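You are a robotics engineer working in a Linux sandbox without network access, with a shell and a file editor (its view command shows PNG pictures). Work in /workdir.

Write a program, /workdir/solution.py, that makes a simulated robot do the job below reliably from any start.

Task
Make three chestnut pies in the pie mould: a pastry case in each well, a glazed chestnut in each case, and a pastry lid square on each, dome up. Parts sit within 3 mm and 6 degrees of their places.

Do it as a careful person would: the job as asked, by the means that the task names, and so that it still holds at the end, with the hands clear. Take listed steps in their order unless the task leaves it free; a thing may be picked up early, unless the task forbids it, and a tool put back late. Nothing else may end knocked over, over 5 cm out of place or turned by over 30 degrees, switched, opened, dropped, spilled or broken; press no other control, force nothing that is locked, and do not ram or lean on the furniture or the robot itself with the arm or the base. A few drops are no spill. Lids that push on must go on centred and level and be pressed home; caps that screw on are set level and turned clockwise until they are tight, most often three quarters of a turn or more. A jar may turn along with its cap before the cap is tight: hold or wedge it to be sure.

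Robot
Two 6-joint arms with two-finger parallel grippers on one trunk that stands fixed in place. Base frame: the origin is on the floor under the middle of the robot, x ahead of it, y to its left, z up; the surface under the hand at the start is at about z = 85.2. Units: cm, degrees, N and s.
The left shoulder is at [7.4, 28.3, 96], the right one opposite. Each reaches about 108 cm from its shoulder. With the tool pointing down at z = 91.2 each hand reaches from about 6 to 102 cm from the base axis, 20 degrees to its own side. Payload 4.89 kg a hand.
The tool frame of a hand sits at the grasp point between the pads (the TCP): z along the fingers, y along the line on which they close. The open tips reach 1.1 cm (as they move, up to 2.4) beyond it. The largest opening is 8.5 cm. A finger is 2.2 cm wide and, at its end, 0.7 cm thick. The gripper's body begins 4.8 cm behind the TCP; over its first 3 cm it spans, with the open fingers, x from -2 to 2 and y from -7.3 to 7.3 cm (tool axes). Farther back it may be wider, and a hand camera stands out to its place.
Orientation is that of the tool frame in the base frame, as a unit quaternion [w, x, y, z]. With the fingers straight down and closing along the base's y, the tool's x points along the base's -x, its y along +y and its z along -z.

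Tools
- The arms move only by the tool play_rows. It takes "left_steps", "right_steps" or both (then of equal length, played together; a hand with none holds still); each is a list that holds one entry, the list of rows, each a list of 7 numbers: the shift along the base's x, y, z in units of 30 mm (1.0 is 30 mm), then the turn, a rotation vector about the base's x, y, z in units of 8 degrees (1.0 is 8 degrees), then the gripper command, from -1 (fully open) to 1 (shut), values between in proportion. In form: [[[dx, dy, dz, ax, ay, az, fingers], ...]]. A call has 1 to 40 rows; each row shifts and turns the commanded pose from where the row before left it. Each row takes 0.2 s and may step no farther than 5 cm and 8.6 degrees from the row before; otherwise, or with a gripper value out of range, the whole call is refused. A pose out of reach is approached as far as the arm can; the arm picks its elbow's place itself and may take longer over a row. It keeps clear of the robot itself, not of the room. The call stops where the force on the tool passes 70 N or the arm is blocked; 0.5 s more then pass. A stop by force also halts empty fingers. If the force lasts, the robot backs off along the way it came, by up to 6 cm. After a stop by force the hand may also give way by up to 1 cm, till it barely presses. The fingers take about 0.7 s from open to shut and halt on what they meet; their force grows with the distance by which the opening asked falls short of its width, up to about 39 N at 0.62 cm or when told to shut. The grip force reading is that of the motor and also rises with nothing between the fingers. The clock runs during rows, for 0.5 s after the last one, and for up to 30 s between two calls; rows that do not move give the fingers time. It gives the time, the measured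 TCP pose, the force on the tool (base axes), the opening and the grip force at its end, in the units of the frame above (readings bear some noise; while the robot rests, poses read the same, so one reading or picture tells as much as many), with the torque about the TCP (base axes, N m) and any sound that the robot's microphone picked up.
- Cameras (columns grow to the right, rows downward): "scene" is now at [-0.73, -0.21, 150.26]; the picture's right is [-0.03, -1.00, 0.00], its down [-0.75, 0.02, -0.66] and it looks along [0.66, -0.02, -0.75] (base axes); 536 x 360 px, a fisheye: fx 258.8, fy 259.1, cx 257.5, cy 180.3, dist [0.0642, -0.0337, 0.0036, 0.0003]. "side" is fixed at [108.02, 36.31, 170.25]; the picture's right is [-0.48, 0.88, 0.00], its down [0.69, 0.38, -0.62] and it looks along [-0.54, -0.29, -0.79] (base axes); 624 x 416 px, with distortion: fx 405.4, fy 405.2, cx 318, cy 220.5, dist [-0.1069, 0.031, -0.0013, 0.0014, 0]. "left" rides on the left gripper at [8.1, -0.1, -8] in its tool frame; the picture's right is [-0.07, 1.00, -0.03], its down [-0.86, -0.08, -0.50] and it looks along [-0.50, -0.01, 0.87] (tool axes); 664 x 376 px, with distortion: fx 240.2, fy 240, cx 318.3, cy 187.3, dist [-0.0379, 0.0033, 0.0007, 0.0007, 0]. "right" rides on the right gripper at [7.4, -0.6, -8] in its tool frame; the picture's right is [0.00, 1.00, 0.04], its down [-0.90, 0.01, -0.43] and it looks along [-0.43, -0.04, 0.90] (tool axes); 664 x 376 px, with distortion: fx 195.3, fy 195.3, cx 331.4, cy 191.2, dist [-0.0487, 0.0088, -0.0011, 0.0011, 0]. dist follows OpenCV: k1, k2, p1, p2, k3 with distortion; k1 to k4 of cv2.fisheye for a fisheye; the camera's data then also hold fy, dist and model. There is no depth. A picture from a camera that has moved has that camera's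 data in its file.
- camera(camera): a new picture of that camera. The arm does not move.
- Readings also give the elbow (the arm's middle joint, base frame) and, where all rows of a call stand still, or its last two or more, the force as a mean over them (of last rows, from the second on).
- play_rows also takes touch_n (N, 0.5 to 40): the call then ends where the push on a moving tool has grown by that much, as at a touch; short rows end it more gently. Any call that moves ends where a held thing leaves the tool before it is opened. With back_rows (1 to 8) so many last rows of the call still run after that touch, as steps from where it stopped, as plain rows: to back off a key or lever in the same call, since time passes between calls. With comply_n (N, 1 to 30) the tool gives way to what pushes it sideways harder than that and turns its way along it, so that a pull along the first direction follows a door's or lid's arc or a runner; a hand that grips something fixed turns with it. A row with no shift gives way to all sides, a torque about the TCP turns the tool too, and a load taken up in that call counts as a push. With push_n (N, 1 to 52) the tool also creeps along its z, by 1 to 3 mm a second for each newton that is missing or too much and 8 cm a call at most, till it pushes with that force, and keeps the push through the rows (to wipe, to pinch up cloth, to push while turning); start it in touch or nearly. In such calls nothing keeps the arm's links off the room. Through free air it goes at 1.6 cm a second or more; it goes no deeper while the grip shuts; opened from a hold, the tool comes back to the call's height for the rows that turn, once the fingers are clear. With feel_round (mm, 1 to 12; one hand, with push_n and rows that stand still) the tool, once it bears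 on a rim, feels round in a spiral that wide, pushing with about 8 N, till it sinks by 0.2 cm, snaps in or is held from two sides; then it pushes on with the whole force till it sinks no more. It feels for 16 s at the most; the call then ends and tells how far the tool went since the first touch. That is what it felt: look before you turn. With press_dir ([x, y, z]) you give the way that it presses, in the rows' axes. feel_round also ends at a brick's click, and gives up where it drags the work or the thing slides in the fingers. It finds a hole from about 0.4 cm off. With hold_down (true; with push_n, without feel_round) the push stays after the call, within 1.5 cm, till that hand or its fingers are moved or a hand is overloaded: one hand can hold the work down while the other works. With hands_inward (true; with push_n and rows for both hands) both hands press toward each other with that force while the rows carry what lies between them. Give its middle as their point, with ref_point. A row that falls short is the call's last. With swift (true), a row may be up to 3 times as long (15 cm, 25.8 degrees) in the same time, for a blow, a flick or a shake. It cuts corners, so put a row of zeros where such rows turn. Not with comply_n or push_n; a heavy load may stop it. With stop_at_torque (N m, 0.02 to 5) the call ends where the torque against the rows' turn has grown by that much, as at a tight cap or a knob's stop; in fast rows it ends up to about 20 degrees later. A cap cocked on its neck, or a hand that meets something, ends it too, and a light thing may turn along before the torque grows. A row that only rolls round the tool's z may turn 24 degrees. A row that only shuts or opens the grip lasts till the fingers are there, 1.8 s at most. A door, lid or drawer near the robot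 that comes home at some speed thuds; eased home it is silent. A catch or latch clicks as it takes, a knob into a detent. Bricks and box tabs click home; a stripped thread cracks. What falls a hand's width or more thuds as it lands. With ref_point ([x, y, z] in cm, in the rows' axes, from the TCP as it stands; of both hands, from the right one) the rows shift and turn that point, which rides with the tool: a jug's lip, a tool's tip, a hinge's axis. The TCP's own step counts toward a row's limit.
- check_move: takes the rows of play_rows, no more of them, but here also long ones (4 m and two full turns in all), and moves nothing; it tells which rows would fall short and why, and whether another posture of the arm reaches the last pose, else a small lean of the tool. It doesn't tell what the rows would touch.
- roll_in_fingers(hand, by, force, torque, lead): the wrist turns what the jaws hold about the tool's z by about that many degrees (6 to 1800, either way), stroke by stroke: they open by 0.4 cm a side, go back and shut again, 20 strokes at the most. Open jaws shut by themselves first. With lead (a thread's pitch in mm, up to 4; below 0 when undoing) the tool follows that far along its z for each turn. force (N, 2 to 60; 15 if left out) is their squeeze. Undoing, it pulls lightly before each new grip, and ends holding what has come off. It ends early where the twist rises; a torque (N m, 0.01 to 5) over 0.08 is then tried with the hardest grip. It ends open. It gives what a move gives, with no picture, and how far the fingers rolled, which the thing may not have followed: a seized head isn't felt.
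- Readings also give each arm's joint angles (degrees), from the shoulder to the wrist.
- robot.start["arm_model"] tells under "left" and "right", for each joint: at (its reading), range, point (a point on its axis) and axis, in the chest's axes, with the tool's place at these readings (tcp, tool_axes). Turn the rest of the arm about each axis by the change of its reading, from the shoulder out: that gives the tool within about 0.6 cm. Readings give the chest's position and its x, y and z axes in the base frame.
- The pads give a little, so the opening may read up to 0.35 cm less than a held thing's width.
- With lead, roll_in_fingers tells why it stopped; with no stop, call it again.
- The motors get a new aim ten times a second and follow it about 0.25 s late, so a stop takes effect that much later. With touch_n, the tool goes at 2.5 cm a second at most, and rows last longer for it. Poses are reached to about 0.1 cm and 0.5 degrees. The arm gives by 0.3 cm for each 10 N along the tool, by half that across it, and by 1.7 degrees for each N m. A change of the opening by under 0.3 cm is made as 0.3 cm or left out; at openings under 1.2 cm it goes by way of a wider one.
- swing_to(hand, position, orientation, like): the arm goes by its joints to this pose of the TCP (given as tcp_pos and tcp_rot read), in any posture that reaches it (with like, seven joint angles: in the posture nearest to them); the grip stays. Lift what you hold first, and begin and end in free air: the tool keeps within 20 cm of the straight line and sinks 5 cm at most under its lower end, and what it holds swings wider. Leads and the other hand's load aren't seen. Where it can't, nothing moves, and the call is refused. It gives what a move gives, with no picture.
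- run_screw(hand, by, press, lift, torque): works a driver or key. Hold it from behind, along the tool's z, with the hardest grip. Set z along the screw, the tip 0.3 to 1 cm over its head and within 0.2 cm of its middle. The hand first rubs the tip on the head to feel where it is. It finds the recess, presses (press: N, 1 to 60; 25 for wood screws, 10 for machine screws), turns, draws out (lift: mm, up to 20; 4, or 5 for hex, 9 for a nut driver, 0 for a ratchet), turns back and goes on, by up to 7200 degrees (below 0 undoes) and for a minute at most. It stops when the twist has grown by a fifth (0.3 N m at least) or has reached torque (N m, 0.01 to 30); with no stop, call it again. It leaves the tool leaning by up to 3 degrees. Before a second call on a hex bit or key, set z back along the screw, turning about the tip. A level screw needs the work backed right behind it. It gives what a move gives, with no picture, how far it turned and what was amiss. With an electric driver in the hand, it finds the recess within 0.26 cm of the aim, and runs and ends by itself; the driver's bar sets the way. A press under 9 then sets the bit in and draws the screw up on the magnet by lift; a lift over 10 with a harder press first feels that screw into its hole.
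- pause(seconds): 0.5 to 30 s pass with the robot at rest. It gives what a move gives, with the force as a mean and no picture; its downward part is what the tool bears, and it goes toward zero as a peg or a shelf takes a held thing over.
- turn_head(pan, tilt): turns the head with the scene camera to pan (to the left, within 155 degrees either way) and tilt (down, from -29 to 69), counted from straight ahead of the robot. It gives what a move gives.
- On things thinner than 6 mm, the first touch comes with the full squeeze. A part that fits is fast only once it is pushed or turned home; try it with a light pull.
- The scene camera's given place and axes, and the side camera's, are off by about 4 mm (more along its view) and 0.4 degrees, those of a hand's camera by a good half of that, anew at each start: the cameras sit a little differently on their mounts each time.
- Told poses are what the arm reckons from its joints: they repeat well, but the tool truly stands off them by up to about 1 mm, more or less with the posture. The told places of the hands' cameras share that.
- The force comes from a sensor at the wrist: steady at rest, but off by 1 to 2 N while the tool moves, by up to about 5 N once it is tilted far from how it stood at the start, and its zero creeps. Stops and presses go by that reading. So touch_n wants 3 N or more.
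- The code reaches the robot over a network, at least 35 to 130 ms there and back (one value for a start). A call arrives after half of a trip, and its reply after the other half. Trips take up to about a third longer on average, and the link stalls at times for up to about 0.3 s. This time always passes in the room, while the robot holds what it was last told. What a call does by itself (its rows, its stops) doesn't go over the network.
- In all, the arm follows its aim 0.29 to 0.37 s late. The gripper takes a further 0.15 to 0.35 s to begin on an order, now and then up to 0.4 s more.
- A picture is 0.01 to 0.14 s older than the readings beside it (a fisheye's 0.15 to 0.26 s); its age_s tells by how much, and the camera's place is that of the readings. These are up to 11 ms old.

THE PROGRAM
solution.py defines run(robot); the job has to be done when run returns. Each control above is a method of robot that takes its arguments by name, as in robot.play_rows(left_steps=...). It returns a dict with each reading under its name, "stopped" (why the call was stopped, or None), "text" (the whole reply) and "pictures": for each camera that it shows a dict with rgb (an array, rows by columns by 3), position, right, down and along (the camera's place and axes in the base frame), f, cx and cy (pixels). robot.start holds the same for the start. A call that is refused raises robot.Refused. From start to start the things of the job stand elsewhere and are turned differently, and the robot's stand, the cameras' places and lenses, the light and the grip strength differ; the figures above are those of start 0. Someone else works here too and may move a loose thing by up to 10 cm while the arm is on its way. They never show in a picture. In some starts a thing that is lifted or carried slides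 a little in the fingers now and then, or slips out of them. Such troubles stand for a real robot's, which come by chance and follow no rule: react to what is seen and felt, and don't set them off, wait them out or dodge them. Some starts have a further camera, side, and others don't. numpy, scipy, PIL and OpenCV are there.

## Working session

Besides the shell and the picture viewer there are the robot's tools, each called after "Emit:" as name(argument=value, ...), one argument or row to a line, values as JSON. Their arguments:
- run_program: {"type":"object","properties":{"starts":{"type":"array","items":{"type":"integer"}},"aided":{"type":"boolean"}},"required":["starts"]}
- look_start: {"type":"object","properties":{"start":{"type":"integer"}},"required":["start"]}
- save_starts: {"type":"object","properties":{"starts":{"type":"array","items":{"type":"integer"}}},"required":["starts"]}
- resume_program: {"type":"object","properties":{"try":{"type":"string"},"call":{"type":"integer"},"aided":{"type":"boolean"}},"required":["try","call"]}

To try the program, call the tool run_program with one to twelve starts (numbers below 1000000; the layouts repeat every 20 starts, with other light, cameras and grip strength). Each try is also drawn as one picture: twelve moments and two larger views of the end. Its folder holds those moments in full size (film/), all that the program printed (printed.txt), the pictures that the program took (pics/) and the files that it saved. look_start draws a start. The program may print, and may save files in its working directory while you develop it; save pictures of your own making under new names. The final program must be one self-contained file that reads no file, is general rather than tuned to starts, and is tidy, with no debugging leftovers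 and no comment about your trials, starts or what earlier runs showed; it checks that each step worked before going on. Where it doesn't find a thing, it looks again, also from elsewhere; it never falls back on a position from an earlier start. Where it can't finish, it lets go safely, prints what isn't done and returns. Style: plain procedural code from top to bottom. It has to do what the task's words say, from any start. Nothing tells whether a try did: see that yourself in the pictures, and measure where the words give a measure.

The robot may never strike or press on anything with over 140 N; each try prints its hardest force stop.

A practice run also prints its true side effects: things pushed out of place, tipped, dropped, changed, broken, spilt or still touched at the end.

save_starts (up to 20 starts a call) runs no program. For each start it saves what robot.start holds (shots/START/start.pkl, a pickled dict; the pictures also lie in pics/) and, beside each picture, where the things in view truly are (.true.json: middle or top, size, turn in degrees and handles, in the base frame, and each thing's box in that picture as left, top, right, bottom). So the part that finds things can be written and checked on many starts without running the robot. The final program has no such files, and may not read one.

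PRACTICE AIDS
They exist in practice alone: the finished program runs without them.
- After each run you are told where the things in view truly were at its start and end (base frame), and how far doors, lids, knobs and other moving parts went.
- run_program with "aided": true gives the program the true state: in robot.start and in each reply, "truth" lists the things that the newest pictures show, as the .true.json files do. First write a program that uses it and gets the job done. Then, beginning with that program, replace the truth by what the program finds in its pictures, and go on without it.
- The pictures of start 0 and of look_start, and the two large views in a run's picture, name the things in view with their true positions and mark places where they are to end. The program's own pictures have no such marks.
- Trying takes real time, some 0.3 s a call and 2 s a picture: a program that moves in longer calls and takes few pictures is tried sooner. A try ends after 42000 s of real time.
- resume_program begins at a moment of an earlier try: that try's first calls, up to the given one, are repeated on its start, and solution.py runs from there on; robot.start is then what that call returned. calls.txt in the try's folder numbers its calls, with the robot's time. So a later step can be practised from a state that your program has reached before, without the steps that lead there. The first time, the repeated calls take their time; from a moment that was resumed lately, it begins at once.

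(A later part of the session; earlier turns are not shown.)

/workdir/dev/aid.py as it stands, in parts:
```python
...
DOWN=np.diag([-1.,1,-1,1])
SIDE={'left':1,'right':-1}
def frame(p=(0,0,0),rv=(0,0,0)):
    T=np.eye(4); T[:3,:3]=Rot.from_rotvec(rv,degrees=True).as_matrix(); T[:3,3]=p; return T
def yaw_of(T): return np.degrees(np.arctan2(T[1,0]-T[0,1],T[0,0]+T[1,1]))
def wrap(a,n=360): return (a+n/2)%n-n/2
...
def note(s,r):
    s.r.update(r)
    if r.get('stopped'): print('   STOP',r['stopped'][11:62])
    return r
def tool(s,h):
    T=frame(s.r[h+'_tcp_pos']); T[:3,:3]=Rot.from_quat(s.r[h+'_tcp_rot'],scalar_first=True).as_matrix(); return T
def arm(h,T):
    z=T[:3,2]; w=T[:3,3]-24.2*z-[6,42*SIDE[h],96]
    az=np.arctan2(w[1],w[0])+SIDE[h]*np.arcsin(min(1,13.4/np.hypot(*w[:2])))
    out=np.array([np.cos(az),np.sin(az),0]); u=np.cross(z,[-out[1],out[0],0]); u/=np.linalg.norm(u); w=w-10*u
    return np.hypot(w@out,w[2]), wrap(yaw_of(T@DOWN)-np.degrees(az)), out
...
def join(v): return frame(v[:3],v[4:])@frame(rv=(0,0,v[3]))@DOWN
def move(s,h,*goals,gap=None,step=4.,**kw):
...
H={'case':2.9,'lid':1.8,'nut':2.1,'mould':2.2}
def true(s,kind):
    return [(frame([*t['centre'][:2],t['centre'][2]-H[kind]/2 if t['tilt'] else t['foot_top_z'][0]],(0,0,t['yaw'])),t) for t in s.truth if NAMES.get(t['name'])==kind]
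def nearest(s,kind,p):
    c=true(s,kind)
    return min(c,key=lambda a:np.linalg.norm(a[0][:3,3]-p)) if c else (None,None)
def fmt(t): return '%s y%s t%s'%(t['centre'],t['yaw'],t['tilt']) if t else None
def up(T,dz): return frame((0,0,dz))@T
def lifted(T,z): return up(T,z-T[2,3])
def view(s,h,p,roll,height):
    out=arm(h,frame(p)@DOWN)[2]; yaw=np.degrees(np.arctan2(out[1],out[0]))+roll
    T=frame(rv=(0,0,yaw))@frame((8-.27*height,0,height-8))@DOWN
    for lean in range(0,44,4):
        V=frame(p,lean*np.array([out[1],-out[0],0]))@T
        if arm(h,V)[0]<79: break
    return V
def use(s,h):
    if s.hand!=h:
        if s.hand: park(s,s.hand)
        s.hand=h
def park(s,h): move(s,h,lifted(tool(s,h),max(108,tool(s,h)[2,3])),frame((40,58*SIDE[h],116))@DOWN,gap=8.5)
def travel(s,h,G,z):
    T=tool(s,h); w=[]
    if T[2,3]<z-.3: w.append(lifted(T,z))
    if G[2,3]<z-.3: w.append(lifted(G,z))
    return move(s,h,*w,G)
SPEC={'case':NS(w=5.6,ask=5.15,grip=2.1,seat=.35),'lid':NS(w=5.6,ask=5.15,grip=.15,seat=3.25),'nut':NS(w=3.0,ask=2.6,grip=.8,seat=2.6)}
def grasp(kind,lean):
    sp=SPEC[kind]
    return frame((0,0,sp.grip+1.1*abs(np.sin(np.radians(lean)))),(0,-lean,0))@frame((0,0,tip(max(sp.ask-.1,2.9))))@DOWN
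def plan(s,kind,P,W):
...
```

```bash
cd /workdir; cat dev/e4.py dev/e8.py dev/reach.py; ls shots shots/0 shots/0/pics; ls runs/004_start0 runs/008_start0 runs/017_start3; cat shots/0/pics/*scene.true.json | head -80; df -h /workdir /tmp; du -sh runs shots
```

```text
def quick_case(s,i,P,M):
    kind='case'; sp=SPEC[kind]; table=M[2,3]; W=M@frame((8*(i-1),0,0))
    c,h,k,m,lean=plan(s,kind,P,up(W,sp.seat)); use(s,h)
    G=grasp(kind,lean); A=P@frame(rv=(0,0,90*k))@G; B=W@frame((0,0,sp.seat),(0,0,90*m))@G
    s.gap[h]=6.6; travel(s,h,A,table+10); cur(s); Q,t=nearest(s,kind,P[:3,3])
    if np.linalg.norm(Q[:3,3]-P[:3,3])>.4: print('moved before grip',fmt(t)); return quick_case(s,i,Q,M)
    move(s,h,gap=5.1); travel(s,h,B,table+10); move(s,h,gap=6.5); cur(s); Q,t=nearest(s,kind,tool(s,h)[:3,3])
    if np.linalg.norm(Q[:2,3]-W[:2,3])>.4: print('not in well',fmt(t)); return quick_case(s,i,Q,M)
    return h
def cur(s): s.truth=s.r['truth']
def job(s):
    M=true(s,'mould')[0][0]; table=M[2,3]
    todo={k:[T for T,_ in true(s,k)] for k in ('case','nut','lid')}
    for h in SIDE: park(s,h)
    h=quick_case(s,1,todo['case'][1],M)
    for g in (2.2,2.6,2.9,3.25):
        C=M@frame((0,0,3.3+tip(g)),(0,0,-90))@DOWN
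        s.gap[h]=g; 
        move(s,h,up(tool(s,h),2),gap=6.5 if g==2.2 else None); move(s,h,up(C,1),gap=g)
        out=[]
        for d in np.arange(-.2,1.9,.25):
            move(s,h,up(C,-d)); r=note(s,s.robot.pause(seconds=.5)); out.append('%.2f:%.1f/%.2f'%(C[2,3]-r[h+'_tcp_pos'][2],r[h+'_ft_force'][2],r[h+'_finger_gap']))
            if r[h+'_ft_force'][2]>5: break
        move(s,h,up(C,1)); cur(s)
        print(g,' '.join(out),fmt(nearest(s,'case',M[:3,3])[1]))

def job(s):
    M=true(s,'mould')[0][0]; table=M[2,3]
    todo={k:[T for T,_ in true(s,k)] for k in ('case','nut','lid')}
    for h in SIDE: park(s,h)
    quick_case(s,1,todo['case'][0],M)
    cur(s); P,t=nearest(s,'nut',todo['nut'][0][:3,3]); W=nearest(s,'case',M[:3,3])[0]
    c,h,k,m,lean=plan(s,'nut',P,W); use(s,h)
    G=grasp('nut',lean); A=P@frame(rv=(0,0,90*k))@G
    travel(s,h,up(A,2),table+9); move(s,h,gap=3.6); move(s,h,A,step=.6); move(s,h,gap=2.7)
    B=W@frame((0,0,2.9-.5-.8),(0,0,90*m))@G
    travel(s,h,up(B,2),table+8); move(s,h,B,step=.6); move(s,h,gap=3.1); move(s,h,gap=2.7); move(s,h,up(B,2)); cur(s)
    Q,t=nearest(s,'nut',W[:3,3]); N=W@frame(rv=(0,0,90*round(wrap(yaw_of(Q)-yaw_of(W))/90)))
    def state():
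        cur(s); Q,t=nearest(s,'nut',W[:3,3]); C=nearest(s,'case',W[:3,3])[0]
        return '(%.2f %.2f y%d t%d|case %.2f %.2f)'%(*(np.linalg.inv(N)@Q)[:2,3],wrap(yaw_of(Q)-yaw_of(N)),t['tilt'],*(np.linalg.inv(N)@C)[:2,3])
    print('start',state()); g=1.45; move(s,h,gap=g)
    for side,d in ((0,.9),(180,1.2),(180,.9),(0,1.2),(90,.7),(90,.4),(270,1.35),(270,1.0),(90,.8),(0,.9),(180,1.2)):
        def at(back,depth):
            T=N@frame(rv=(0,0,side))@frame((back+.7+g/2,0,2.9-depth+tip(g)),(0,0,90))
            if abs(arm(h,T@DOWN)[1])>90: T=T@frame(rv=(0,0,180))
            return T@DOWN
        move(s,h,at(1.42,-.5)); move(s,h,at(1.42,.9),step=.2); F0=s.r[h+'_ft_force']; move(s,h,at(d,.9),step=.15); F1=s.r[h+'_ft_force']; a=state()
        move(s,h,at(d+.15,-.5),step=.5); print(side,d,F0,F1,a,state())
import pickle, json, glob, numpy as np
def truth(i):
    T={}
    for f in glob.glob(f'shots/{i}/pics/*.true.json'):
        for t in json.load(open(f))['things']:
            if 'size' in t: T[(t['name'],tuple(t['centre']))]=t
    return list(T.values())
if __name__=='__main__':
  d=lambda p:(np.hypot(p[0]-6,p[1]-42),np.hypot(p[0]-6,p[1]+42))
  for i in list(range(20))+[20,21,26,39,59,119]:
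    T=truth(i); m=[t for t in T if t['name']=='pie mould'][0]
    a=np.radians(m['yaw']); W=[np.array(m['centre'][:2])+8*k*np.array([np.cos(a),np.sin(a)]) for k in (-1,0,1)]
    f=lambda ps:' '.join('%.0f/%.0f'%d(p) for p in ps)
    print(i,'W',f(W),*[' | '+n[-4:]+' '+f([t['centre'] for t in T if t['name']==n]) for n in ('pastry case','glazed chestnut','pastry lid')], m['centre'],m['yaw'], list(pickle.load(open(f'shots/{i}/start.pkl','rb'))['pictures'])[3:])
shots:
0
1
10
11
119
12
13
14
15
16
17
18
19
2
20
21
26
3
39
4
5
59
6
7
8
9

shots/0:
pics
start.pkl

shots/0/pics:
000_left.json
000_left.png
000_left.true.json
000_right.json
000_right.png
000_right.true.json
000_scene.json
000_scene.png
000_scene.true.json
000_side.json
000_side.png
000_side.true.json
runs/004_start0:
calls.txt
film.png
printed.txt
shots.pkl
solution.py

runs/008_start0:
calls.txt
film.png
printed.txt
shots.pkl
solution.py

runs/017_start3:
calls.txt
film
film.png
pics
printed.txt
shots.pkl
solution.py
{"time_s": 0.0, "things": [{"name": "pie mould", "centre": [61.5, -2.7, 86.3], "size": [25.0, 8.6, 2.2], "yaw": 35.0, "tilt": 0, "foot_top_z": [85.2, 87.4], "box": [231, 140, 294, 196]}, {"name": "pastry case", "centre": [79.7, 35.4, 86.7], "size": [5.6, 5.6, 2.9], "yaw": -47.0, "tilt": 0, "foot_top_z": [85.2, 88.1], "box": [155, 127, 172, 142]}, {"name": "glazed chestnut", "centre": [52.4, 9.7, 86.8], "size": [3.0, 2.9, 2.1], "yaw": 168.0, "tilt": 0, "foot_top_z": [85.7, 87.8], "box": [218, 182, 227, 191]}, {"name": "pastry lid", "centre": [77.1, 16.1, 86.7], "size": [5.6, 5.6, 1.8], "yaw": 85.0, "tilt": 0, "foot_top_z": [85.8, 87.6], "box": [202, 132, 219, 144]}, {"name": "pastry case", "centre": [61.2, 16.4, 86.7], "size": [5.6, 5.6, 2.9], "yaw": 159.0, "tilt": 0, "foot_top_z": [85.2, 88.1], "box":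 [194, 157, 215, 176]}, {"name": "glazed chestnut", "centre": [51.1, 16.3, 86.8], "size": [3.0, 2.9, 2.1], "yaw": 10.0, "tilt": 0, "foot_top_z": [85.7, 87.8], "box": [198, 186, 207, 195]}, {"name": "pastry lid", "centre": [39.0, -8.6, 86.7], "size": [5.6, 5.6, 1.8], "yaw": 106.0, "tilt": 0, "foot_top_z": [85.8, 87.6], "box": [272, 212, 296, 233]}, {"name": "pastry case", "centre": [35.5, -0.9, 87.3], "size": [5.6, 5.6, 2.9], "yaw": 52.0, "tilt": 0, "foot_top_z": [85.8, 88.7], "box": [244, 218, 271, 243]}, {"name": "glazed chestnut", "centre": [46.2, 13.3, 86.8], "size": [3.0, 2.9, 2.1], "yaw": -117.0, "tilt": 0, "foot_top_z": [85.7, 87.8], "box": [205, 198, 214, 208]}, {"name": "pastry lid", "centre": [41.4, -18.1, 86.7], "size": [5.6, 5.6, 1.8], "yaw": 159.0, "tilt": 0, "foot_top_z": [85.8, 87.6], "box": [304, 204, 325, 225]}, {"name": "shallow chestnut dish", "centre": [49.4, 12.3, 86.0], "size": [14.0, 13.6, 1.7], "yaw": 28.0, "tilt": 0, "foot_top_z": [85.2, 86.9], "box": [192, 178, 237, 213]}, {"name": "blue board", "centre": [71.0, 22.1, 85.5], "size": [10.0, 28.0, 0.6], "yaw": 50.0, "tilt": 0, "foot_top_z": [85.2, 85.8], "box": [158, 127, 228, 178]}, {"name": "green board", "centre": [40.1, -8.9, 85.5], "size": [10.0, 28.0, 0.6], "yaw": 21.0, "tilt": 0, "foot_top_z": [85.2, 85.8], "box": [234, 193, 331, 251]}, {"name": "large pan support", "centre": [84.3, -33.9, 87.9], "size": [17.9, 19.6, 3.9], "yaw": 18.0, "tilt": 0, "foot_top_z": [85.9, 89.8], "box": [312, 105, 357, 141]}, {"name": "small pan support", "centre": [84.8, -11.9, 87.9], "size": [12.3, 12.3, 3.9], "yaw": 75.0, "tilt": 0, "foot_top_z": [85.9, 89.9], "box": [266, 110, 297, 135]}]}Filesystem      Size  Used Avail Use% Mounted on
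/dev/vda        252G  1.6G   80G   2% /
/dev/vda        252G  1.6G   80G   2% /
121M	runs
106M	shots
```

View /workdir/start0/pics/000_scene.png

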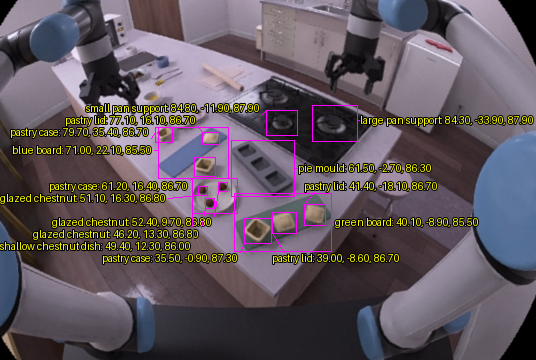

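View /workdir/start0/pics/000_left.png

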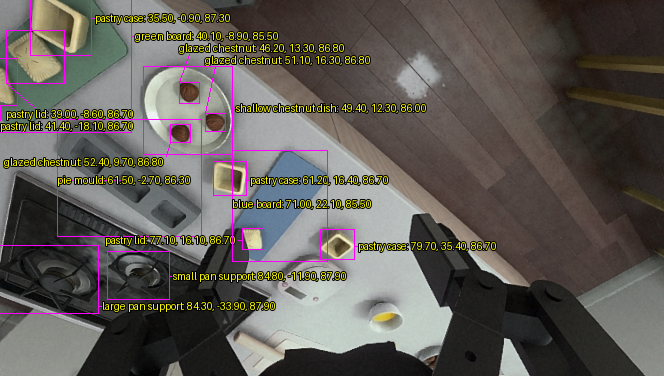

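```bash
cd /workdir; mkdir -p data; cat > dev/e9.py <<'EOF'

import os, cv2
def snap(s,h,tag):
    if tag in ('down','shut','lift','set'):
        s.truth=s.r['truth'] if 'truth' in s.r else s.truth; return
    r=s.robot.camera(camera=h); s.truth=r['truth']; s.r['truth']=r['truth']
    d='/workdir/data/'+os.path.basename(os.getcwd()); os.makedirs(d,exist_ok=True)
    cv2.imwrite('%s/%03d.png'%(d,len(s.shots)),r['pictures'][h]['rgb'][...,::-1])
    s.shots.append(dict(tag=tag,kind=getattr(s,'kind',None),hand=h,pic={k:v for k,v in r['pictures'][h].items() if k!='rgb'},truth=r['truth'],tool=tool(s,h) if h in SIDE else None,gap=s.r.get(h+'_finger_gap')))
    pickle.dump(s.shots,open(d+'/shots.pkl','wb'))
def job(s):
    M=true(s,'mould')[0][0]; table=M[2,3]; T0=s.truth
    todo={k:[T for T,_ in true(s,k)] for k in ('case','nut','lid')}
    for h in SIDE:
        for x in (62,34):
            move(s,h,frame((x,24*SIDE[h],122))@DOWN); snap(s,h,'survey')
        park(s,h)
    snap(s,'scene','scene')
    done=set(); log=[]
    for kind in ('case','nut','lid'):
        sp=SPEC[kind]; s.kind=kind
        for i,P in enumerate(todo[kind]):
          for attempt in range(4):
            W=M@frame((8*(i-1),0,0))
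            c,h,k,m,lean=plan(s,kind,P,up(W,sp.seat)); use(s,h)
            if h not in done:
                done.add(h)
                for roll,ht in ((0,28),(-80,22),(0,17),(80,22)):
                    travel(s,h,view(s,h,M[:3,3],roll,ht),table+9); snap(s,h,'calib')
            travel(s,h,view(s,h,P[:3,3],0,21),table+11); snap(s,h,'look')
            P2,t=nearest(s,kind,P[:3,3])
            if np.linalg.norm(P2[:3,3]-P[:3,3])>.5: print('  MOVED before look',kind,i,(P2[:3,3]-P[:3,3]).round(1))
            P=P2; M=true(s,'mould')[0][0] if true(s,'mould') else M
            c,h2,k,m,lean=plan(s,kind,P,up(W,sp.seat))
            if h2!=h: continue
            G=grasp(kind,lean); A=P@frame(rv=(0,0,90*k))@G
            travel(s,h,up(A,H[kind]-sp.grip+1.2),table+9); snap(s,h,'pre')
            P2,t=nearest(s,kind,P[:3,3])
            if np.linalg.norm(P2[:3,3]-P[:3,3])>.4: print('  MOVED before pre',kind,i,(P2[:3,3]-P[:3,3]).round(1)); P=P2; continue
            move(s,h,gap=sp.w+(1.0 if kind!='nut' else .6)); move(s,h,A,step=1.); snap(s,h,'down')
            P2,t=nearest(s,kind,P[:3,3])
            if np.linalg.norm(P2[:3,3]-P[:3,3])>.4: print('  MOVED in descent',kind,i,(P2[:3,3]-P[:3,3]).round(1)); P=P2; continue
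            move(s,h,gap=sp.ask); gp,gf=s.r[h+'_finger_gap'],s.r[h+'_finger_force']; snap(s,h,'shut')
            def held(tag):
                snap(s,h,tag); T=tool(s,h); E=T@np.linalg.inv(G); Q,t=nearest(s,kind,E[:3,3])
                d=(np.linalg.inv(E)@Q)[:3,3]; dy=wrap(yaw_of(Q)-yaw_of(E),90)
                if tag=='near' and (np.abs(d).max()>.17 or t['tilt']>2 or abs(dy)>2): print('   ',kind,i,tag,'off',d.round(2),'yaw %.0f'%dy,'tilt',t['tilt'],'gap',s.r[h+'_finger_gap'],s.r[h+'_finger_force'])
                return np.linalg.norm(d)<2.2,Q,d
            zc=A[2,3]-P[2,3]+table+(6.3 if kind=='lid' else 4.8)
            move(s,h,lifted(A,zc),step=2); ok,P,d=held('lift')
            if ok:
                B=W@frame((0,0,sp.seat),(0,0,90*m))@G
                V=lifted(B@frame((-3.5,0,0)),zc)
                move(s,h,V,step=3); ok,P,d=held('over')
            if ok:
                M2=true(s,'mould')[0][0]
                if np.linalg.norm(M2[:3,3]-M[:3,3])>.3: print('  MOULD MOVED',M2[:3,3]-M[:3,3])
                M=M2; W=M@frame((8*(i-1),0,0))
                B=W@frame((0,0,sp.seat),(0,0,90*m))@frame(-d*(np.abs(d)>.12))@G
                move(s,h,lifted(B,zc),up(B,2.4 if kind=='case' else 1.6 if kind=='nut' else .6),step=2); ok,P,d=held('near')
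            if not ok:
                move(s,h,gap=8.5); note(s,s.robot.pause(seconds=1)); snap(s,h,'lost'); P,t=nearest(s,kind,P[:3,3]); print('  LOST',kind,i,fmt(t),t['foot_top_z'],'table',table); continue
            move(s,h,B,step=.6); F=s.r[h+'_ft_force']
            if kind=='nut': move(s,h,gap=3.1); move(s,h,gap=2.7)
            else: move(s,h,gap=sp.w+.9)
            move(s,h,up(B,3),step=1.5); move(s,h,gap=8.5); snap(s,h,'post')
            move(s,h,view(s,h,up(W,2)[:3,3],arm(h,B)[1],17),gap=8.5); snap(s,h,'check')
            Q,t=nearest(s,kind,up(W,sp.seat)[:3,3]); M=true(s,'mould')[0][0]; d=(np.linalg.inv(M@frame((8*(i-1),0,0)))@Q)[:3,3]
            log.append('%s%d%s%s %.2f,%.2f,%.1f y%d t%d'%(kind[0],i,h[0],lean or '',*d,wrap(yaw_of(Q)-yaw_of(M),90),t['tilt']))
            break
    travel(s,h,view(s,h,M[:3,3],0,24),table+11); snap(s,h,'final'); park(s,h); snap(s,'scene','scene')
    print('; '.join(log))
SPEC['nut'].seat=2.0; SPEC['nut'].ask=2.7
EOF
cat dev/aid.py dev/e9.py > solution.py
```

```text
(no output)
```

Emit:
run_program(
  starts=[101,106,108,119,104,109],
  aided=true,
)

```text
start 101: the program ran to its end; ended at 336 s after 232 calls; force stops 0; side effects: none; picture: runs/018_start101/film.png
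truly, at the start (base frame, cm): pie mould middle [71.3, -10.0, 86.5], turned -132.0 degrees; pastry case middle [74.4, 30.5, 87.3], turned 53.0 degrees; glazed chestnut middle [62.4, 5.6, 87.0], turned 79.0 degrees; pastry lid middle [75.8, 21.8, 86.9], turned 26.0 degrees; pastry case middle [87.0, 22.7, 87.2], turned -105.0 degrees; glazed chestnut middle [58.9, 7.8, 87.0], turned 48.0 degrees; pastry lid middle [54.8, -25.5, 86.9], turned 149.0 degrees; pastry case middle [81.9, 14.2, 87.5], turned 87.0 degrees; glazed chestnut middle [56.2, 2.2, 87.0], turned -124.0 degrees; pastry lid middle [88.8, 10.9, 86.9], turned -24.0 degrees; blue board middle [51.2, -18.2, 85.7], turned 19.0 degrees; shallow chestnut dish middle [58.4, 5.2, 86.3], turned 62.0 degrees; green board middle [82.1, 16.7, 85.7], turned 39.0 degrees
truly, at the end (base frame, cm): pie mould middle [71.3, -10.0, 86.5], turned -132.0 degrees; pastry case middle [76.7, -4.0, 87.3], turned 138.0 degrees; glazed chestnut middle [76.6, -4.5, 87.3], turned 57.0 degrees; pastry lid middle [76.6, -4.0, 89.6], turned 48.0 degrees; pastry case middle [87.1, 21.6, 87.2], turned -105.0 degrees; glazed chestnut middle [71.7, -9.6, 86.9], turned 49.0 degrees; pastry lid middle [71.3, -10.1, 88.5], turned -132.0 degrees; pastry case middle [65.9, -16.0, 87.3], turned 138.0 degrees; glazed chestnut middle [66.1, -15.6, 87.3], turned -136.0 degrees; pastry lid middle [66.0, -16.0, 89.6], turned 48.0 degrees
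truly, parts that move: scale power button slides from 0 (shut) to 2 (open) mm: -0 at the start, -0 to -0 on the way, -0 at the end; scale tare button slides from 0 (shut) to 2 (open) mm: -0 at the start, -0 to -0 on the way, -0 at the end
    case 0 near off [ 0.01 -0.1  -0.08] yaw -1 tilt 9 gap 5.21 1.9
  LOST case 1 [87.0, 22.5, 87.2] y-105.0 t7 [85.3, 89.1] table 85.4
  LOST case 1 [87.1, 22.2, 87.2] y-105.0 t7 [85.3, 89.1] table 85.4
  LOST case 1 [86.9, 21.9, 87.2] y-105.0 t8 [85.3, 89.2] table 85.4
  LOST case 1 [87.1, 21.6, 87.2] y-105.0 t8 [85.3, 89.2] table 85.4
   STOP row 2 (left hand): the held thing left the tool; th
c0l -0.07,-0.00,0.4 y0 t0; c2l 0.07,0.00,0.4 y0 t0; n0l 0.37,0.26,0.8 y9 t0; n1l -0.56,0.03,0.4 y1 t0; n2l -0.36,-0.12,0.8 y-4 t0; l0l -0.01,-0.08,3.3 y0 t0; l1r 0.07,0.07,2.2 y0 t0; l2l 0.01,0.08,3.3 y0 t0

start 106: the program ran to its end; ended at 303 s after 197 calls; force stops 0; side effects: none; picture: runs/018_start106/film.png
truly, at the start (base frame, cm): pie mould middle [53.5, 31.3, 85.3], turned -99.0 degrees; pastry case middle [26.5, 54.9, 86.0], turned 121.0 degrees; glazed chestnut middle [35.8, 34.8, 85.8], turned -73.0 degrees; pastry lid middle [34.0, 8.6, 85.7], turned 21.0 degrees; pastry case middle [37.9, 55.5, 86.3], turned 123.0 degrees; glazed chestnut middle [29.2, 37.1, 85.8], turned 15.0 degrees; pastry lid middle [42.8, 8.3, 85.7], turned 119.0 degrees; pastry case middle [49.2, 55.5, 86.3], turned -102.0 degrees; glazed chestnut middle [31.5, 33.0, 85.8], turned -97.0 degrees; pastry lid middle [53.8, 7.4, 85.7], turned 2.0 degrees; green board middle [44.0, 8.0, 84.5], turned 91.0 degrees; kitchen scale middle [54.1, 70.5, 85.3], turned 83.0 degrees; blue board middle [42.7, 56.8, 84.5], turned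 85.0 degrees; scale tare button middle [58.0, 74.7, 86.0], slid to -0.0 (shut 0.0, open 0.2); scale power button middle [57.7, 65.0, 86.0], slid to -0.0 (shut 0.0, open 0.2)
truly, at the end (base frame, cm): pie mould middle [53.5, 31.3, 85.3], turned -99.0 degrees; pastry case middle [54.6, 39.3, 86.1], turned 171.0 degrees; glazed chestnut middle [54.8, 39.0, 86.1], turned -95.0 degrees; pastry lid middle [54.8, 39.1, 88.4], turned 171.0 degrees; pastry case middle [53.5, 31.3, 86.1], turned 171.0 degrees; glazed chestnut middle [53.4, 31.2, 86.1], turned -98.0 degrees; pastry lid middle [53.5, 31.2, 88.4], turned -99.0 degrees; pastry case middle [52.3, 23.4, 86.1], turned -99.0 degrees; glazed chestnut middle [52.1, 23.2, 86.1], turned -101.0 degrees; pastry lid middle [52.2, 23.4, 88.4], turned 81.0 degrees; blue board middle [42.7, 56.8, 84.5], turned 85.0 degrees; scale power button middle [57.7, 65.0, 86.0], slid to -0.0 (shut 0.0, open 0.2); kitchen scale middle [54.1, 70.5, 85.3], turned 83.0 degrees; shallow chestnut dish middle [32.2, 37.1, 85.0], turned 98.0 degrees; scale tare button middle [58.0, 74.7, 86.0], slid to -0.0 (shut 0.0, open 0.2)
truly, parts that move: scale tare button slides from 0 (shut) to 2 (open) mm: -0 at the start, -0 to -0 on the way, -0 at the end; scale power button slides from 0 (shut) to 2 (open) mm: -0 at the start, -0 to -0 on the way, -0 at the end
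    case 0 near off [-0.09 -0.14 -0.02] yaw -1 tilt 9 gap 5.21 1.8
   STOP row 2 (left hand): the held thing left the tool; th
   STOP row 2 (left hand): the held thing left the tool; th
c0l -0.17,-0.18,0.4 y0 t0; c1l 0.00,0.00,0.4 y0 t0; c2l 0.09,0.07,0.4 y0 t0; n0l 0.19,0.08,0.8 y4 t0; n1l 0.11,-0.08,0.8 y0 t0; n2l 0.22,-0.12,0.8 y-2 t0; l0l 0.09,0.06,3.3 y0 t0; l1l 0.10,0.02,3.3 y0 t0; l2l 0.01,-0.05,3.3 y0 t0

start 108: the program ran to its end; ended at 297 s after 197 calls; force stops 0; side effects: none; picture: runs/018_start108/film.png
truly, at the start (base frame, cm): pie mould middle [61.7, 1.0, 86.1], turned 49.0 degrees; pastry case middle [62.8, 32.8, 86.8], turned 122.0 degrees; glazed chestnut middle [45.7, 8.7, 86.5], turned 89.0 degrees; pastry lid middle [66.9, 28.1, 86.5], turned -140.0 degrees; pastry case middle [57.0, 21.6, 86.4], turned -35.0 degrees; glazed chestnut middle [44.4, 15.7, 86.5], turned -41.0 degrees; pastry lid middle [74.1, 23.7, 86.5], turned -51.0 degrees; pastry case middle [42.5, -16.2, 87.0], turned -72.0 degrees; glazed chestnut middle [41.9, 11.1, 86.5], turned -74.0 degrees; pastry lid middle [78.3, 14.8, 86.5], turned 165.0 degrees; blue board middle [37.3, -10.8, 85.3], turned 46.0 degrees; shallow chestnut dish middle [45.3, 12.4, 85.8], turned 35.0 degrees; green board middle [73.6, 21.7, 85.3], turned 45.0 degrees; small pan support middle [85.6, -10.8, 87.6], turned 46.0 degrees; scale power button middle [87.0, 26.8, 86.7], slid to -0.0 (shut 0.0, open 0.2); kitchen scale middle [92.6, 30.1, 86.1], turned -10.0 degrees
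truly, at the end (base frame, cm): pie mould middle [61.7, 1.0, 86.1], turned 49.0 degrees; pastry case middle [56.4, -5.1, 86.8], turned -131.0 degrees; glazed chestnut middle [56.6, -4.9, 86.8], turned 49.0 degrees; pastry lid middle [56.5, -5.0, 89.2], turned -131.0 degrees; pastry case middle [61.7, 1.1, 86.8], turned 49.0 degrees; glazed chestnut middle [61.4, 0.8, 86.8], turned -133.0 degrees; pastry lid middle [61.7, 1.0, 89.2], turned -41.0 degrees; pastry case middle [67.0, 7.1, 86.8], turned 49.0 degrees; glazed chestnut middle [66.8, 7.0, 86.8], turned -131.0 degrees; pastry lid middle [67.0, 7.1, 89.2], turned -131.0 degrees
truly, parts that move: scale power button slides from 0 (shut) to 2 (open) mm: -0 at the start, -0 to -0 on the way, -0 at the end; scale tare button slides from 0 (shut) to 2 (open) mm: -0 at the start, -0 to -0 on the way, -0 at the end
    case 0 near off [0.13 0.1  0.01] yaw -0 tilt 10 gap 5.21 1.8
    case 2 near off [ 0.07  0.04 -0.18] yaw -0 tilt 0 gap 5.21 1.8
    lid 2 near off [ 0.05  0.03 -0.17] yaw 0 tilt 0 gap 5.21 1.9
c0l -0.22,0.01,0.4 y0 t0; c1l 0.08,0.07,0.4 y0 t0; c2l 0.02,0.08,0.4 y0 t0; n0l 0.20,-0.02,0.8 y0 t0; n1l -0.27,0.16,0.8 y-2 t0; n2l -0.13,0.09,0.8 y0 t0; l0l 0.06,-0.01,3.3 y0 t0; l1l 0.00,-0.00,3.3 y0 t0; l2l 0.08,0.00,3.3 y0 t0

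start 119: the program ran to its end; ended at 342 s after 221 calls; force stops 0; side effects: none; picture: runs/018_start119/film.png
truly, at the start (base frame, cm): pie mould middle [83.9, -8.9, 86.1], turned 76.0 degrees; pastry case middle [74.7, -36.3, 87.0], turned -159.0 degrees; glazed chestnut middle [74.2, -11.1, 86.5], turned -116.0 degrees; pastry lid middle [71.1, 12.3, 86.5], turned -87.0 degrees; pastry case middle [67.7, 4.3, 86.4], turned -169.0 degrees; glazed chestnut middle [68.1, -8.2, 86.5], turned -170.0 degrees; pastry lid middle [80.7, 12.1, 86.5], turned 12.0 degrees; pastry case middle [66.6, -35.8, 87.0], turned 23.0 degrees; glazed chestnut middle [67.1, -13.0, 86.5], turned -176.0 degrees; pastry lid middle [86.5, -36.6, 86.5], turned 139.0 degrees; blue board middle [69.7, 14.4, 85.3], turned 88.0 degrees; kitchen scale middle [83.3, 32.4, 86.1], turned 63.0 degrees; scale power button middle [84.8, 26.0, 86.7], slid to -0.0 (shut 0.0, open 0.2); shallow chestnut dish middle [69.5, -10.7, 85.8], turned 75.0 degrees; scale tare button middle [88.5, 34.9, 86.7], slid to -0.0 (shut 0.0, open 0.2); green board middle [76.0, -34.5, 85.3], turned 92.0 degrees
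truly, at the end (base frame, cm): pie mould middle [83.9, -8.9, 86.1], turned 76.0 degrees; pastry case middle [82.0, -16.7, 86.8], turned -104.0 degrees; glazed chestnut middle [73.9, -11.1, 86.5], turned -117.0 degrees; pastry lid middle [82.0, -16.7, 89.2], turned -14.0 degrees; pastry case middle [83.9, -8.9, 86.8], turned -104.0 degrees; glazed chestnut middle [84.0, -8.8, 86.8], turned 77.0 degrees; pastry lid middle [83.9, -8.8, 89.2], turned 76.0 degrees; pastry case middle [85.9, -1.0, 86.8], turned 77.0 degrees; glazed chestnut middle [85.7, -0.9, 86.8], turned 78.0 degrees; pastry lid middle [85.9, -1.1, 89.2], turned -104.0 degrees
truly, parts that move: scale power button slides from 0 (shut) to 2 (open) mm: -0 at the start, -0 to -0 on the way, -0 at the end; scale tare button slides from 0 (shut) to 2 (open) mm: -0 at the start, -0 to -0 on the way, -0 at the end
    case 0 near off [-0.01 -0.03 -0.17] yaw 0 tilt 0 gap 5.22 1.7
  LOST nut 0 [74.1, -11.0, 86.5] y-114.0 t0 [85.5, 87.6] table 85.0
  LOST nut 0 [74.1, -11.1, 86.5] y-116.0 t0 [85.5, 87.6] table 85.0
  LOST nut 0 [74.0, -11.1, 86.5] y-116.0 t0 [85.5, 87.6] table 85.0
  LOST nut 0 [73.9, -11.1, 86.5] y-117.0 t0 [85.5, 87.6] table 85.0
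  MOVED before look nut 2 [-0.6 -0.1  0. ]
   STOP row 2 (right hand): the held thing left the tool; t
c0r -0.03,-0.04,0.4 y0 t0; c1r -0.00,0.00,0.4 y0 t0; c2r5 0.05,-0.05,0.4 y0 t0; n1r 0.12,-0.07,0.8 y1 t0; n2r5 0.20,0.19,0.8 y2 t0; l0r -0.03,-0.04,3.3 y0 t0; l1r10 0.10,0.02,3.3 y0 t0; l2r5 0.05,-0.05,3.3 y0 t0

start 104: the program ran to its end; ended at 288 s after 197 calls; force stops 0; side effects: none; picture: runs/018_start104/film.png
truly, at the start (base frame, cm): pie mould middle [61.2, -6.3, 86.3], turned 50.0 degrees; pastry case middle [61.4, 27.2, 87.3], turned -148.0 degrees; glazed chestnut middle [53.1, 2.9, 86.8], turned -115.0 degrees; pastry lid middle [29.7, -11.9, 86.7], turned -26.0 degrees; pastry case middle [76.4, 29.1, 86.7], turned -105.0 degrees; glazed chestnut middle [51.0, 8.0, 86.8], turned 135.0 degrees; pastry lid middle [37.2, -15.8, 86.7], turned 159.0 degrees; pastry case middle [73.3, 13.3, 87.3], turned -143.0 degrees; glazed chestnut middle [48.4, 3.2, 86.8], turned 97.0 degrees; pastry lid middle [44.9, -23.5, 86.7], turned -40.0 degrees; green board middle [38.0, -16.5, 85.5], turned 51.0 degrees; small pan support middle [84.6, -16.4, 87.9], turned 50.0 degrees; shallow chestnut dish middle [50.5, 3.7, 86.1], turned 42.0 degrees; blue board middle [67.7, 18.1, 85.5], turned 51.0 degrees; large pan support middle [87.8, -35.3, 87.9], turned 27.0 degrees
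truly, at the end (base frame, cm): pie mould middle [61.2, -6.3, 86.3], turned 50.0 degrees; pastry case middle [56.0, -12.5, 87.1], turned -130.0 degrees; glazed chestnut middle [56.2, -12.4, 87.1], turned -130.0 degrees; pastry lid middle [56.0, -12.4, 89.4], turned 50.0 degrees; pastry case middle [61.2, -6.4, 87.1], turned -40.0 degrees; glazed chestnut middle [61.2, -6.3, 87.1], turned 53.0 degrees; pastry lid middle [61.1, -6.3, 89.4], turned -130.0 degrees; pastry case middle [66.4, -0.2, 87.1], turned -40.0 degrees; glazed chestnut middle [66.4, -0.4, 87.1], turned 50.0 degrees; pastry lid middle [66.3, -0.1, 89.4], turned 50.0 degrees
truly, parts that move: scale power button slides from 0 (shut) to 2 (open) mm: -0 at the start, -0 to -0 on the way, -0 at the end; scale tare button slides from 0 (shut) to 2 (open) mm: -0 at the start, -0 to -0 on the way, -0 at the end
   STOP row 2 (left hand): the held thing left the tool; th
    nut 1 near off [-0.02  0.03 -0.02] yaw 2 tilt 4 gap 2.92 8.3
   STOP row 2 (left hand): the held thing left the tool; th
c0l -0.02,0.06,0.4 y0 t0; c1l 0.00,0.00,0.4 y0 t0; c2l 0.02,-0.06,0.4 y0 t0; n0l 0.11,-0.09,0.8 y0 t0; n1l 0.00,0.00,0.8 y2 t0; n2l -0.06,-0.13,0.8 y0 t0; l0l -0.02,0.06,3.3 y0 t0; l1l -0.06,0.08,3.3 y0 t0; l2l 0.03,0.08,3.3 y0 t0

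start 109: the program ran to its end; ended at 307 s after 217 calls; force stops 0; side effects: none; picture: runs/018_start109/film.png
truly, at the start (base frame, cm): pie mould middle [66.4, -11.5, 85.2], turned 46.0 degrees; pastry case middle [64.3, 13.9, 85.6], turned -99.0 degrees; glazed chestnut middle [56.4, 2.4, 85.7], turned -126.0 degrees; pastry lid middle [51.9, -23.4, 85.6], turned 117.0 degrees; pastry case middle [82.9, 14.7, 86.2], turned -94.0 degrees; glazed chestnut middle [54.1, 7.5, 85.7], turned 118.0 degrees; pastry lid middle [46.5, -15.7, 85.6], turned 115.0 degrees; pastry case middle [75.4, 17.8, 86.2], turned -105.0 degrees; glazed chestnut middle [51.9, 1.6, 85.7], turned 179.0 degrees; pastry lid middle [88.1, 8.8, 85.6], turned -62.0 degrees; shallow chestnut dish middle [53.5, 3.2, 84.9], turned 51.0 degrees; blue board middle [46.3, -17.6, 84.4], turned 35.0 degrees; green board middle [81.9, 13.0, 84.4], turned 45.0 degrees; large pan support middle [88.1, -43.4, 86.8], turned 55.0 degrees; small pan support middle [91.3, -20.1, 86.8], turned 21.0 degrees
truly, at the end (base frame, cm): pie mould middle [66.4, -11.5, 85.2], turned 46.0 degrees; pastry case middle [60.8, -17.2, 86.0], turned -44.0 degrees; glazed chestnut middle [60.7, -17.3, 86.0], turned -134.0 degrees; pastry lid middle [60.8, -17.3, 88.3], turned -134.0 degrees; pastry case middle [66.4, -11.4, 86.0], turned -44.0 degrees; glazed chestnut middle [66.6, -11.3, 86.0], turned 47.0 degrees; pastry lid middle [66.3, -11.5, 88.3], turned -134.0 degrees; pastry case middle [72.0, -5.7, 86.0], turned -44.0 degrees; glazed chestnut middle [72.1, -5.5, 86.0], turned -135.0 degrees; pastry lid middle [72.0, -5.7, 88.3], turned -44.0 degrees
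truly, parts that move: scale power button slides from 0 (shut) to 2 (open) mm: -0 at the start, -0 to -0 on the way, -0 at the end; scale tare button slides from 0 (shut) to 2 (open) mm: -0 at the start, -0 to -0 on the way, -0 at the end
   STOP row 2 (left hand): the held thing left the tool; th
  LOST case 2 [76.1, 17.1, 86.2] y-97.0 t0 [84.7, 87.6] table 84.1
    nut 1 near off [-0.06  0.08 -0.22] yaw 0 tilt 0 gap 2.79 0.9
    lid 0 near off [ 0.18 -0.02 -0.08] yaw -0 tilt 0 gap 5.21 2.0
c0r -0.06,-0.00,0.4 y0 t0; c1l 0.14,-0.00,0.4 y0 t0; c2l 0.06,0.00,0.4 y0 t0; n0l -0.13,0.07,0.8 y0 t0; n1l 0.28,-0.00,0.8 y0 t0; n2l 0.28,0.07,0.8 y-1 t0; l0l -0.06,-0.00,3.3 y0 t0; l1l -0.07,0.07,3.3 y0 t0; l2l 0.06,0.00,3.3 y0 t0
```

```bash
cd /workdir; cat > dev/ds.py <<'EOF'
import pickle, glob, cv2, numpy as np, os
def load(name):
    d=glob.glob('/workdir/data/*'+str(name))[-1]
    S=pickle.load(open(d+'/shots.pkl','rb'))
    for i,s in enumerate(S):
        s['pic']['rgb']=cv2.imread('%s/%03d.png'%(d,i))[...,::-1].copy(); s['i']=i
    return S
def sheet(ims,n,path,scale=1):
    h=max(i.shape[0] for i in ims); w=max(i.shape[1] for i in ims)
    out=np.zeros((h*((len(ims)+n-1)//n),w*n,3),np.uint8)
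    for k,i in enumerate(ims):
        if i.ndim==2: i=np.dstack([i]*3)
        out[k//n*h:k//n*h+i.shape[0],k%n*w:k%n*w+i.shape[1]]=i
    if scale!=1: out=cv2.resize(out,None,fx=scale,fy=scale,interpolation=cv2.INTER_AREA if scale<1 else cv2.INTER_CUBIC)
    cv2.imwrite(path,out[...,::-1])
EOF
cd dev; python -c "
from ds import *
S=load('start101'); print([(s['i'],s['tag']) for s in S][:30])
T=load('start119'); print([(s['i'],s['tag'],s['kind']) for s in T][26:34])
for s in (S[16],T[28]): print(s['tool'].round(2))
sheet([S[15]['pic']['rgb'],S[16]['pic']['rgb'],T[27]['pic']['rgb'],T[28]['pic']['rgb']],2,'../v/a.png')
"; sed -n 42,56p ../runs/018_start101/calls.txt | cut -c1-250
```

```text
[(0, 'survey'), (1, 'survey'), (2, 'survey'), (3, 'survey'), (4, 'scene'), (5, 'calib'), (6, 'calib'), (7, 'calib'), (8, 'calib'), (9, 'look'), (10, 'pre'), (11, 'over'), (12, 'near'), (13, 'post'), (14, 'check'), (15, 'look'), (16, 'pre'), (17, 'lost'), (18, 'look'), (19, 'pre'), (20, 'lost'), (21, 'look'), (22, 'pre'), (23, 'lost'), (24, 'look'), (25, 'pre'), (26, 'lost'), (27, 'look'), (28, 'pre'), (29, 'over')]
[(26, 'check', 'case'), (27, 'look', 'nut'), (28, 'pre', 'nut'), (29, 'lost', 'nut'), (30, 'look', 'nut'), (31, 'pre', 'nut'), (32, 'lost', 'nut'), (33, 'look', 'nut')]
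[[-0.97  0.25 -0.   86.99]
 [ 0.25  0.97 -0.   22.72]
 [-0.   -0.   -1.   92.02]
 [ 0.    0.    0.    1.  ]]
[[ -0.9    0.44  -0.    74.2 ]
 [  0.44   0.9    0.   -11.05]
 [  0.     0.    -1.    91.22]
 [  0.     0.     0.     1.  ]]
42 67.8 s camera
43 69.3 s play_rows
44 70.8 s play_rows
45 73.3 s play_rows
46 74.9 s play_rows
47 76.6 s play_rows
48 78.1 s pause
49 78.2 s camera
50 79.7 s play_rows
51 79.8 s camera
52 81.3 s play_rows
53 81.4 s camera
54 82.9 s play_rows
55 84.4 s play_rows
56 86.0 s play_rows
```

View /workdir/v/a.png

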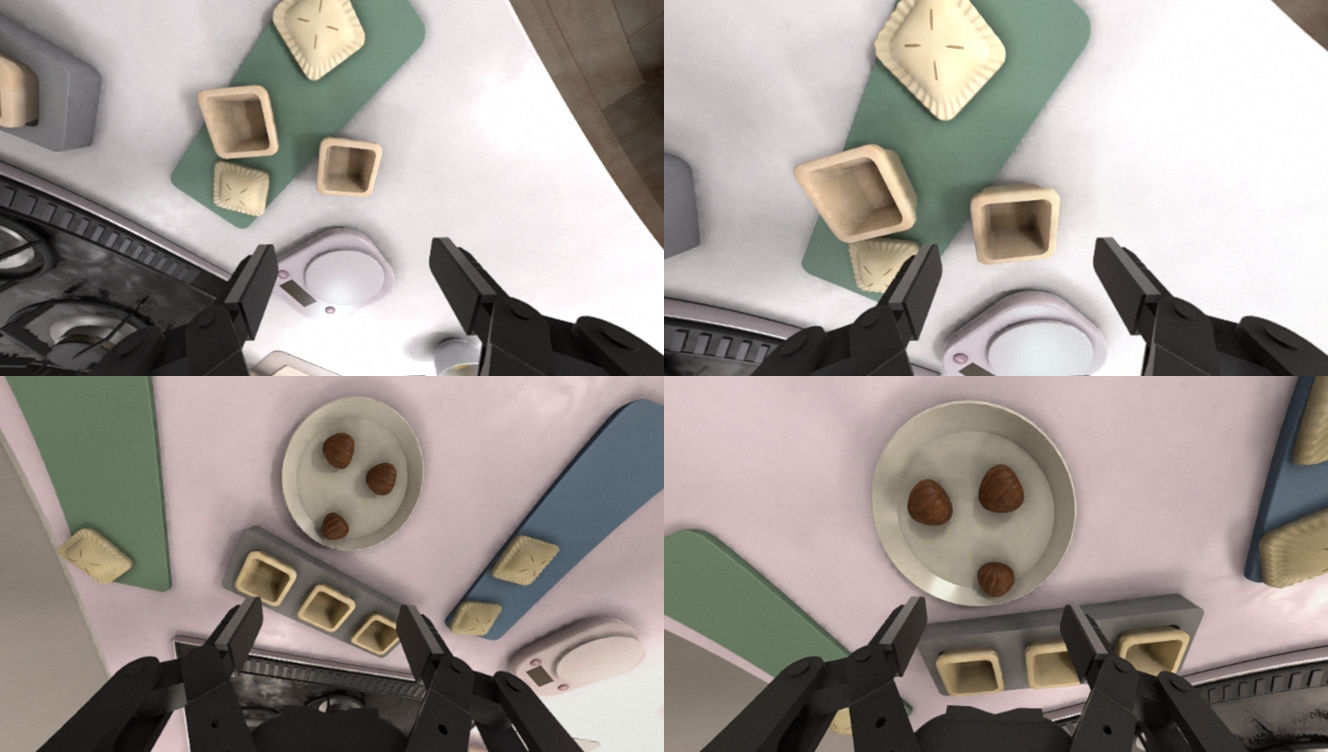

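```bash
cd /workdir/dev; python -c "
from ds import *
ims=[]
for n in ('start109','start119'):
  S=load(n)
  for k in ('case','nut','lid'):
    for t in ('over','near','post','check'):
        s=[s for s in S if s['kind']==k and s['tag']==t][1]; ims.append(s['pic']['rgb'][90:330,140:520])
sheet(ims,4,'../v/a.png')
"
```

```text
(no output)
```

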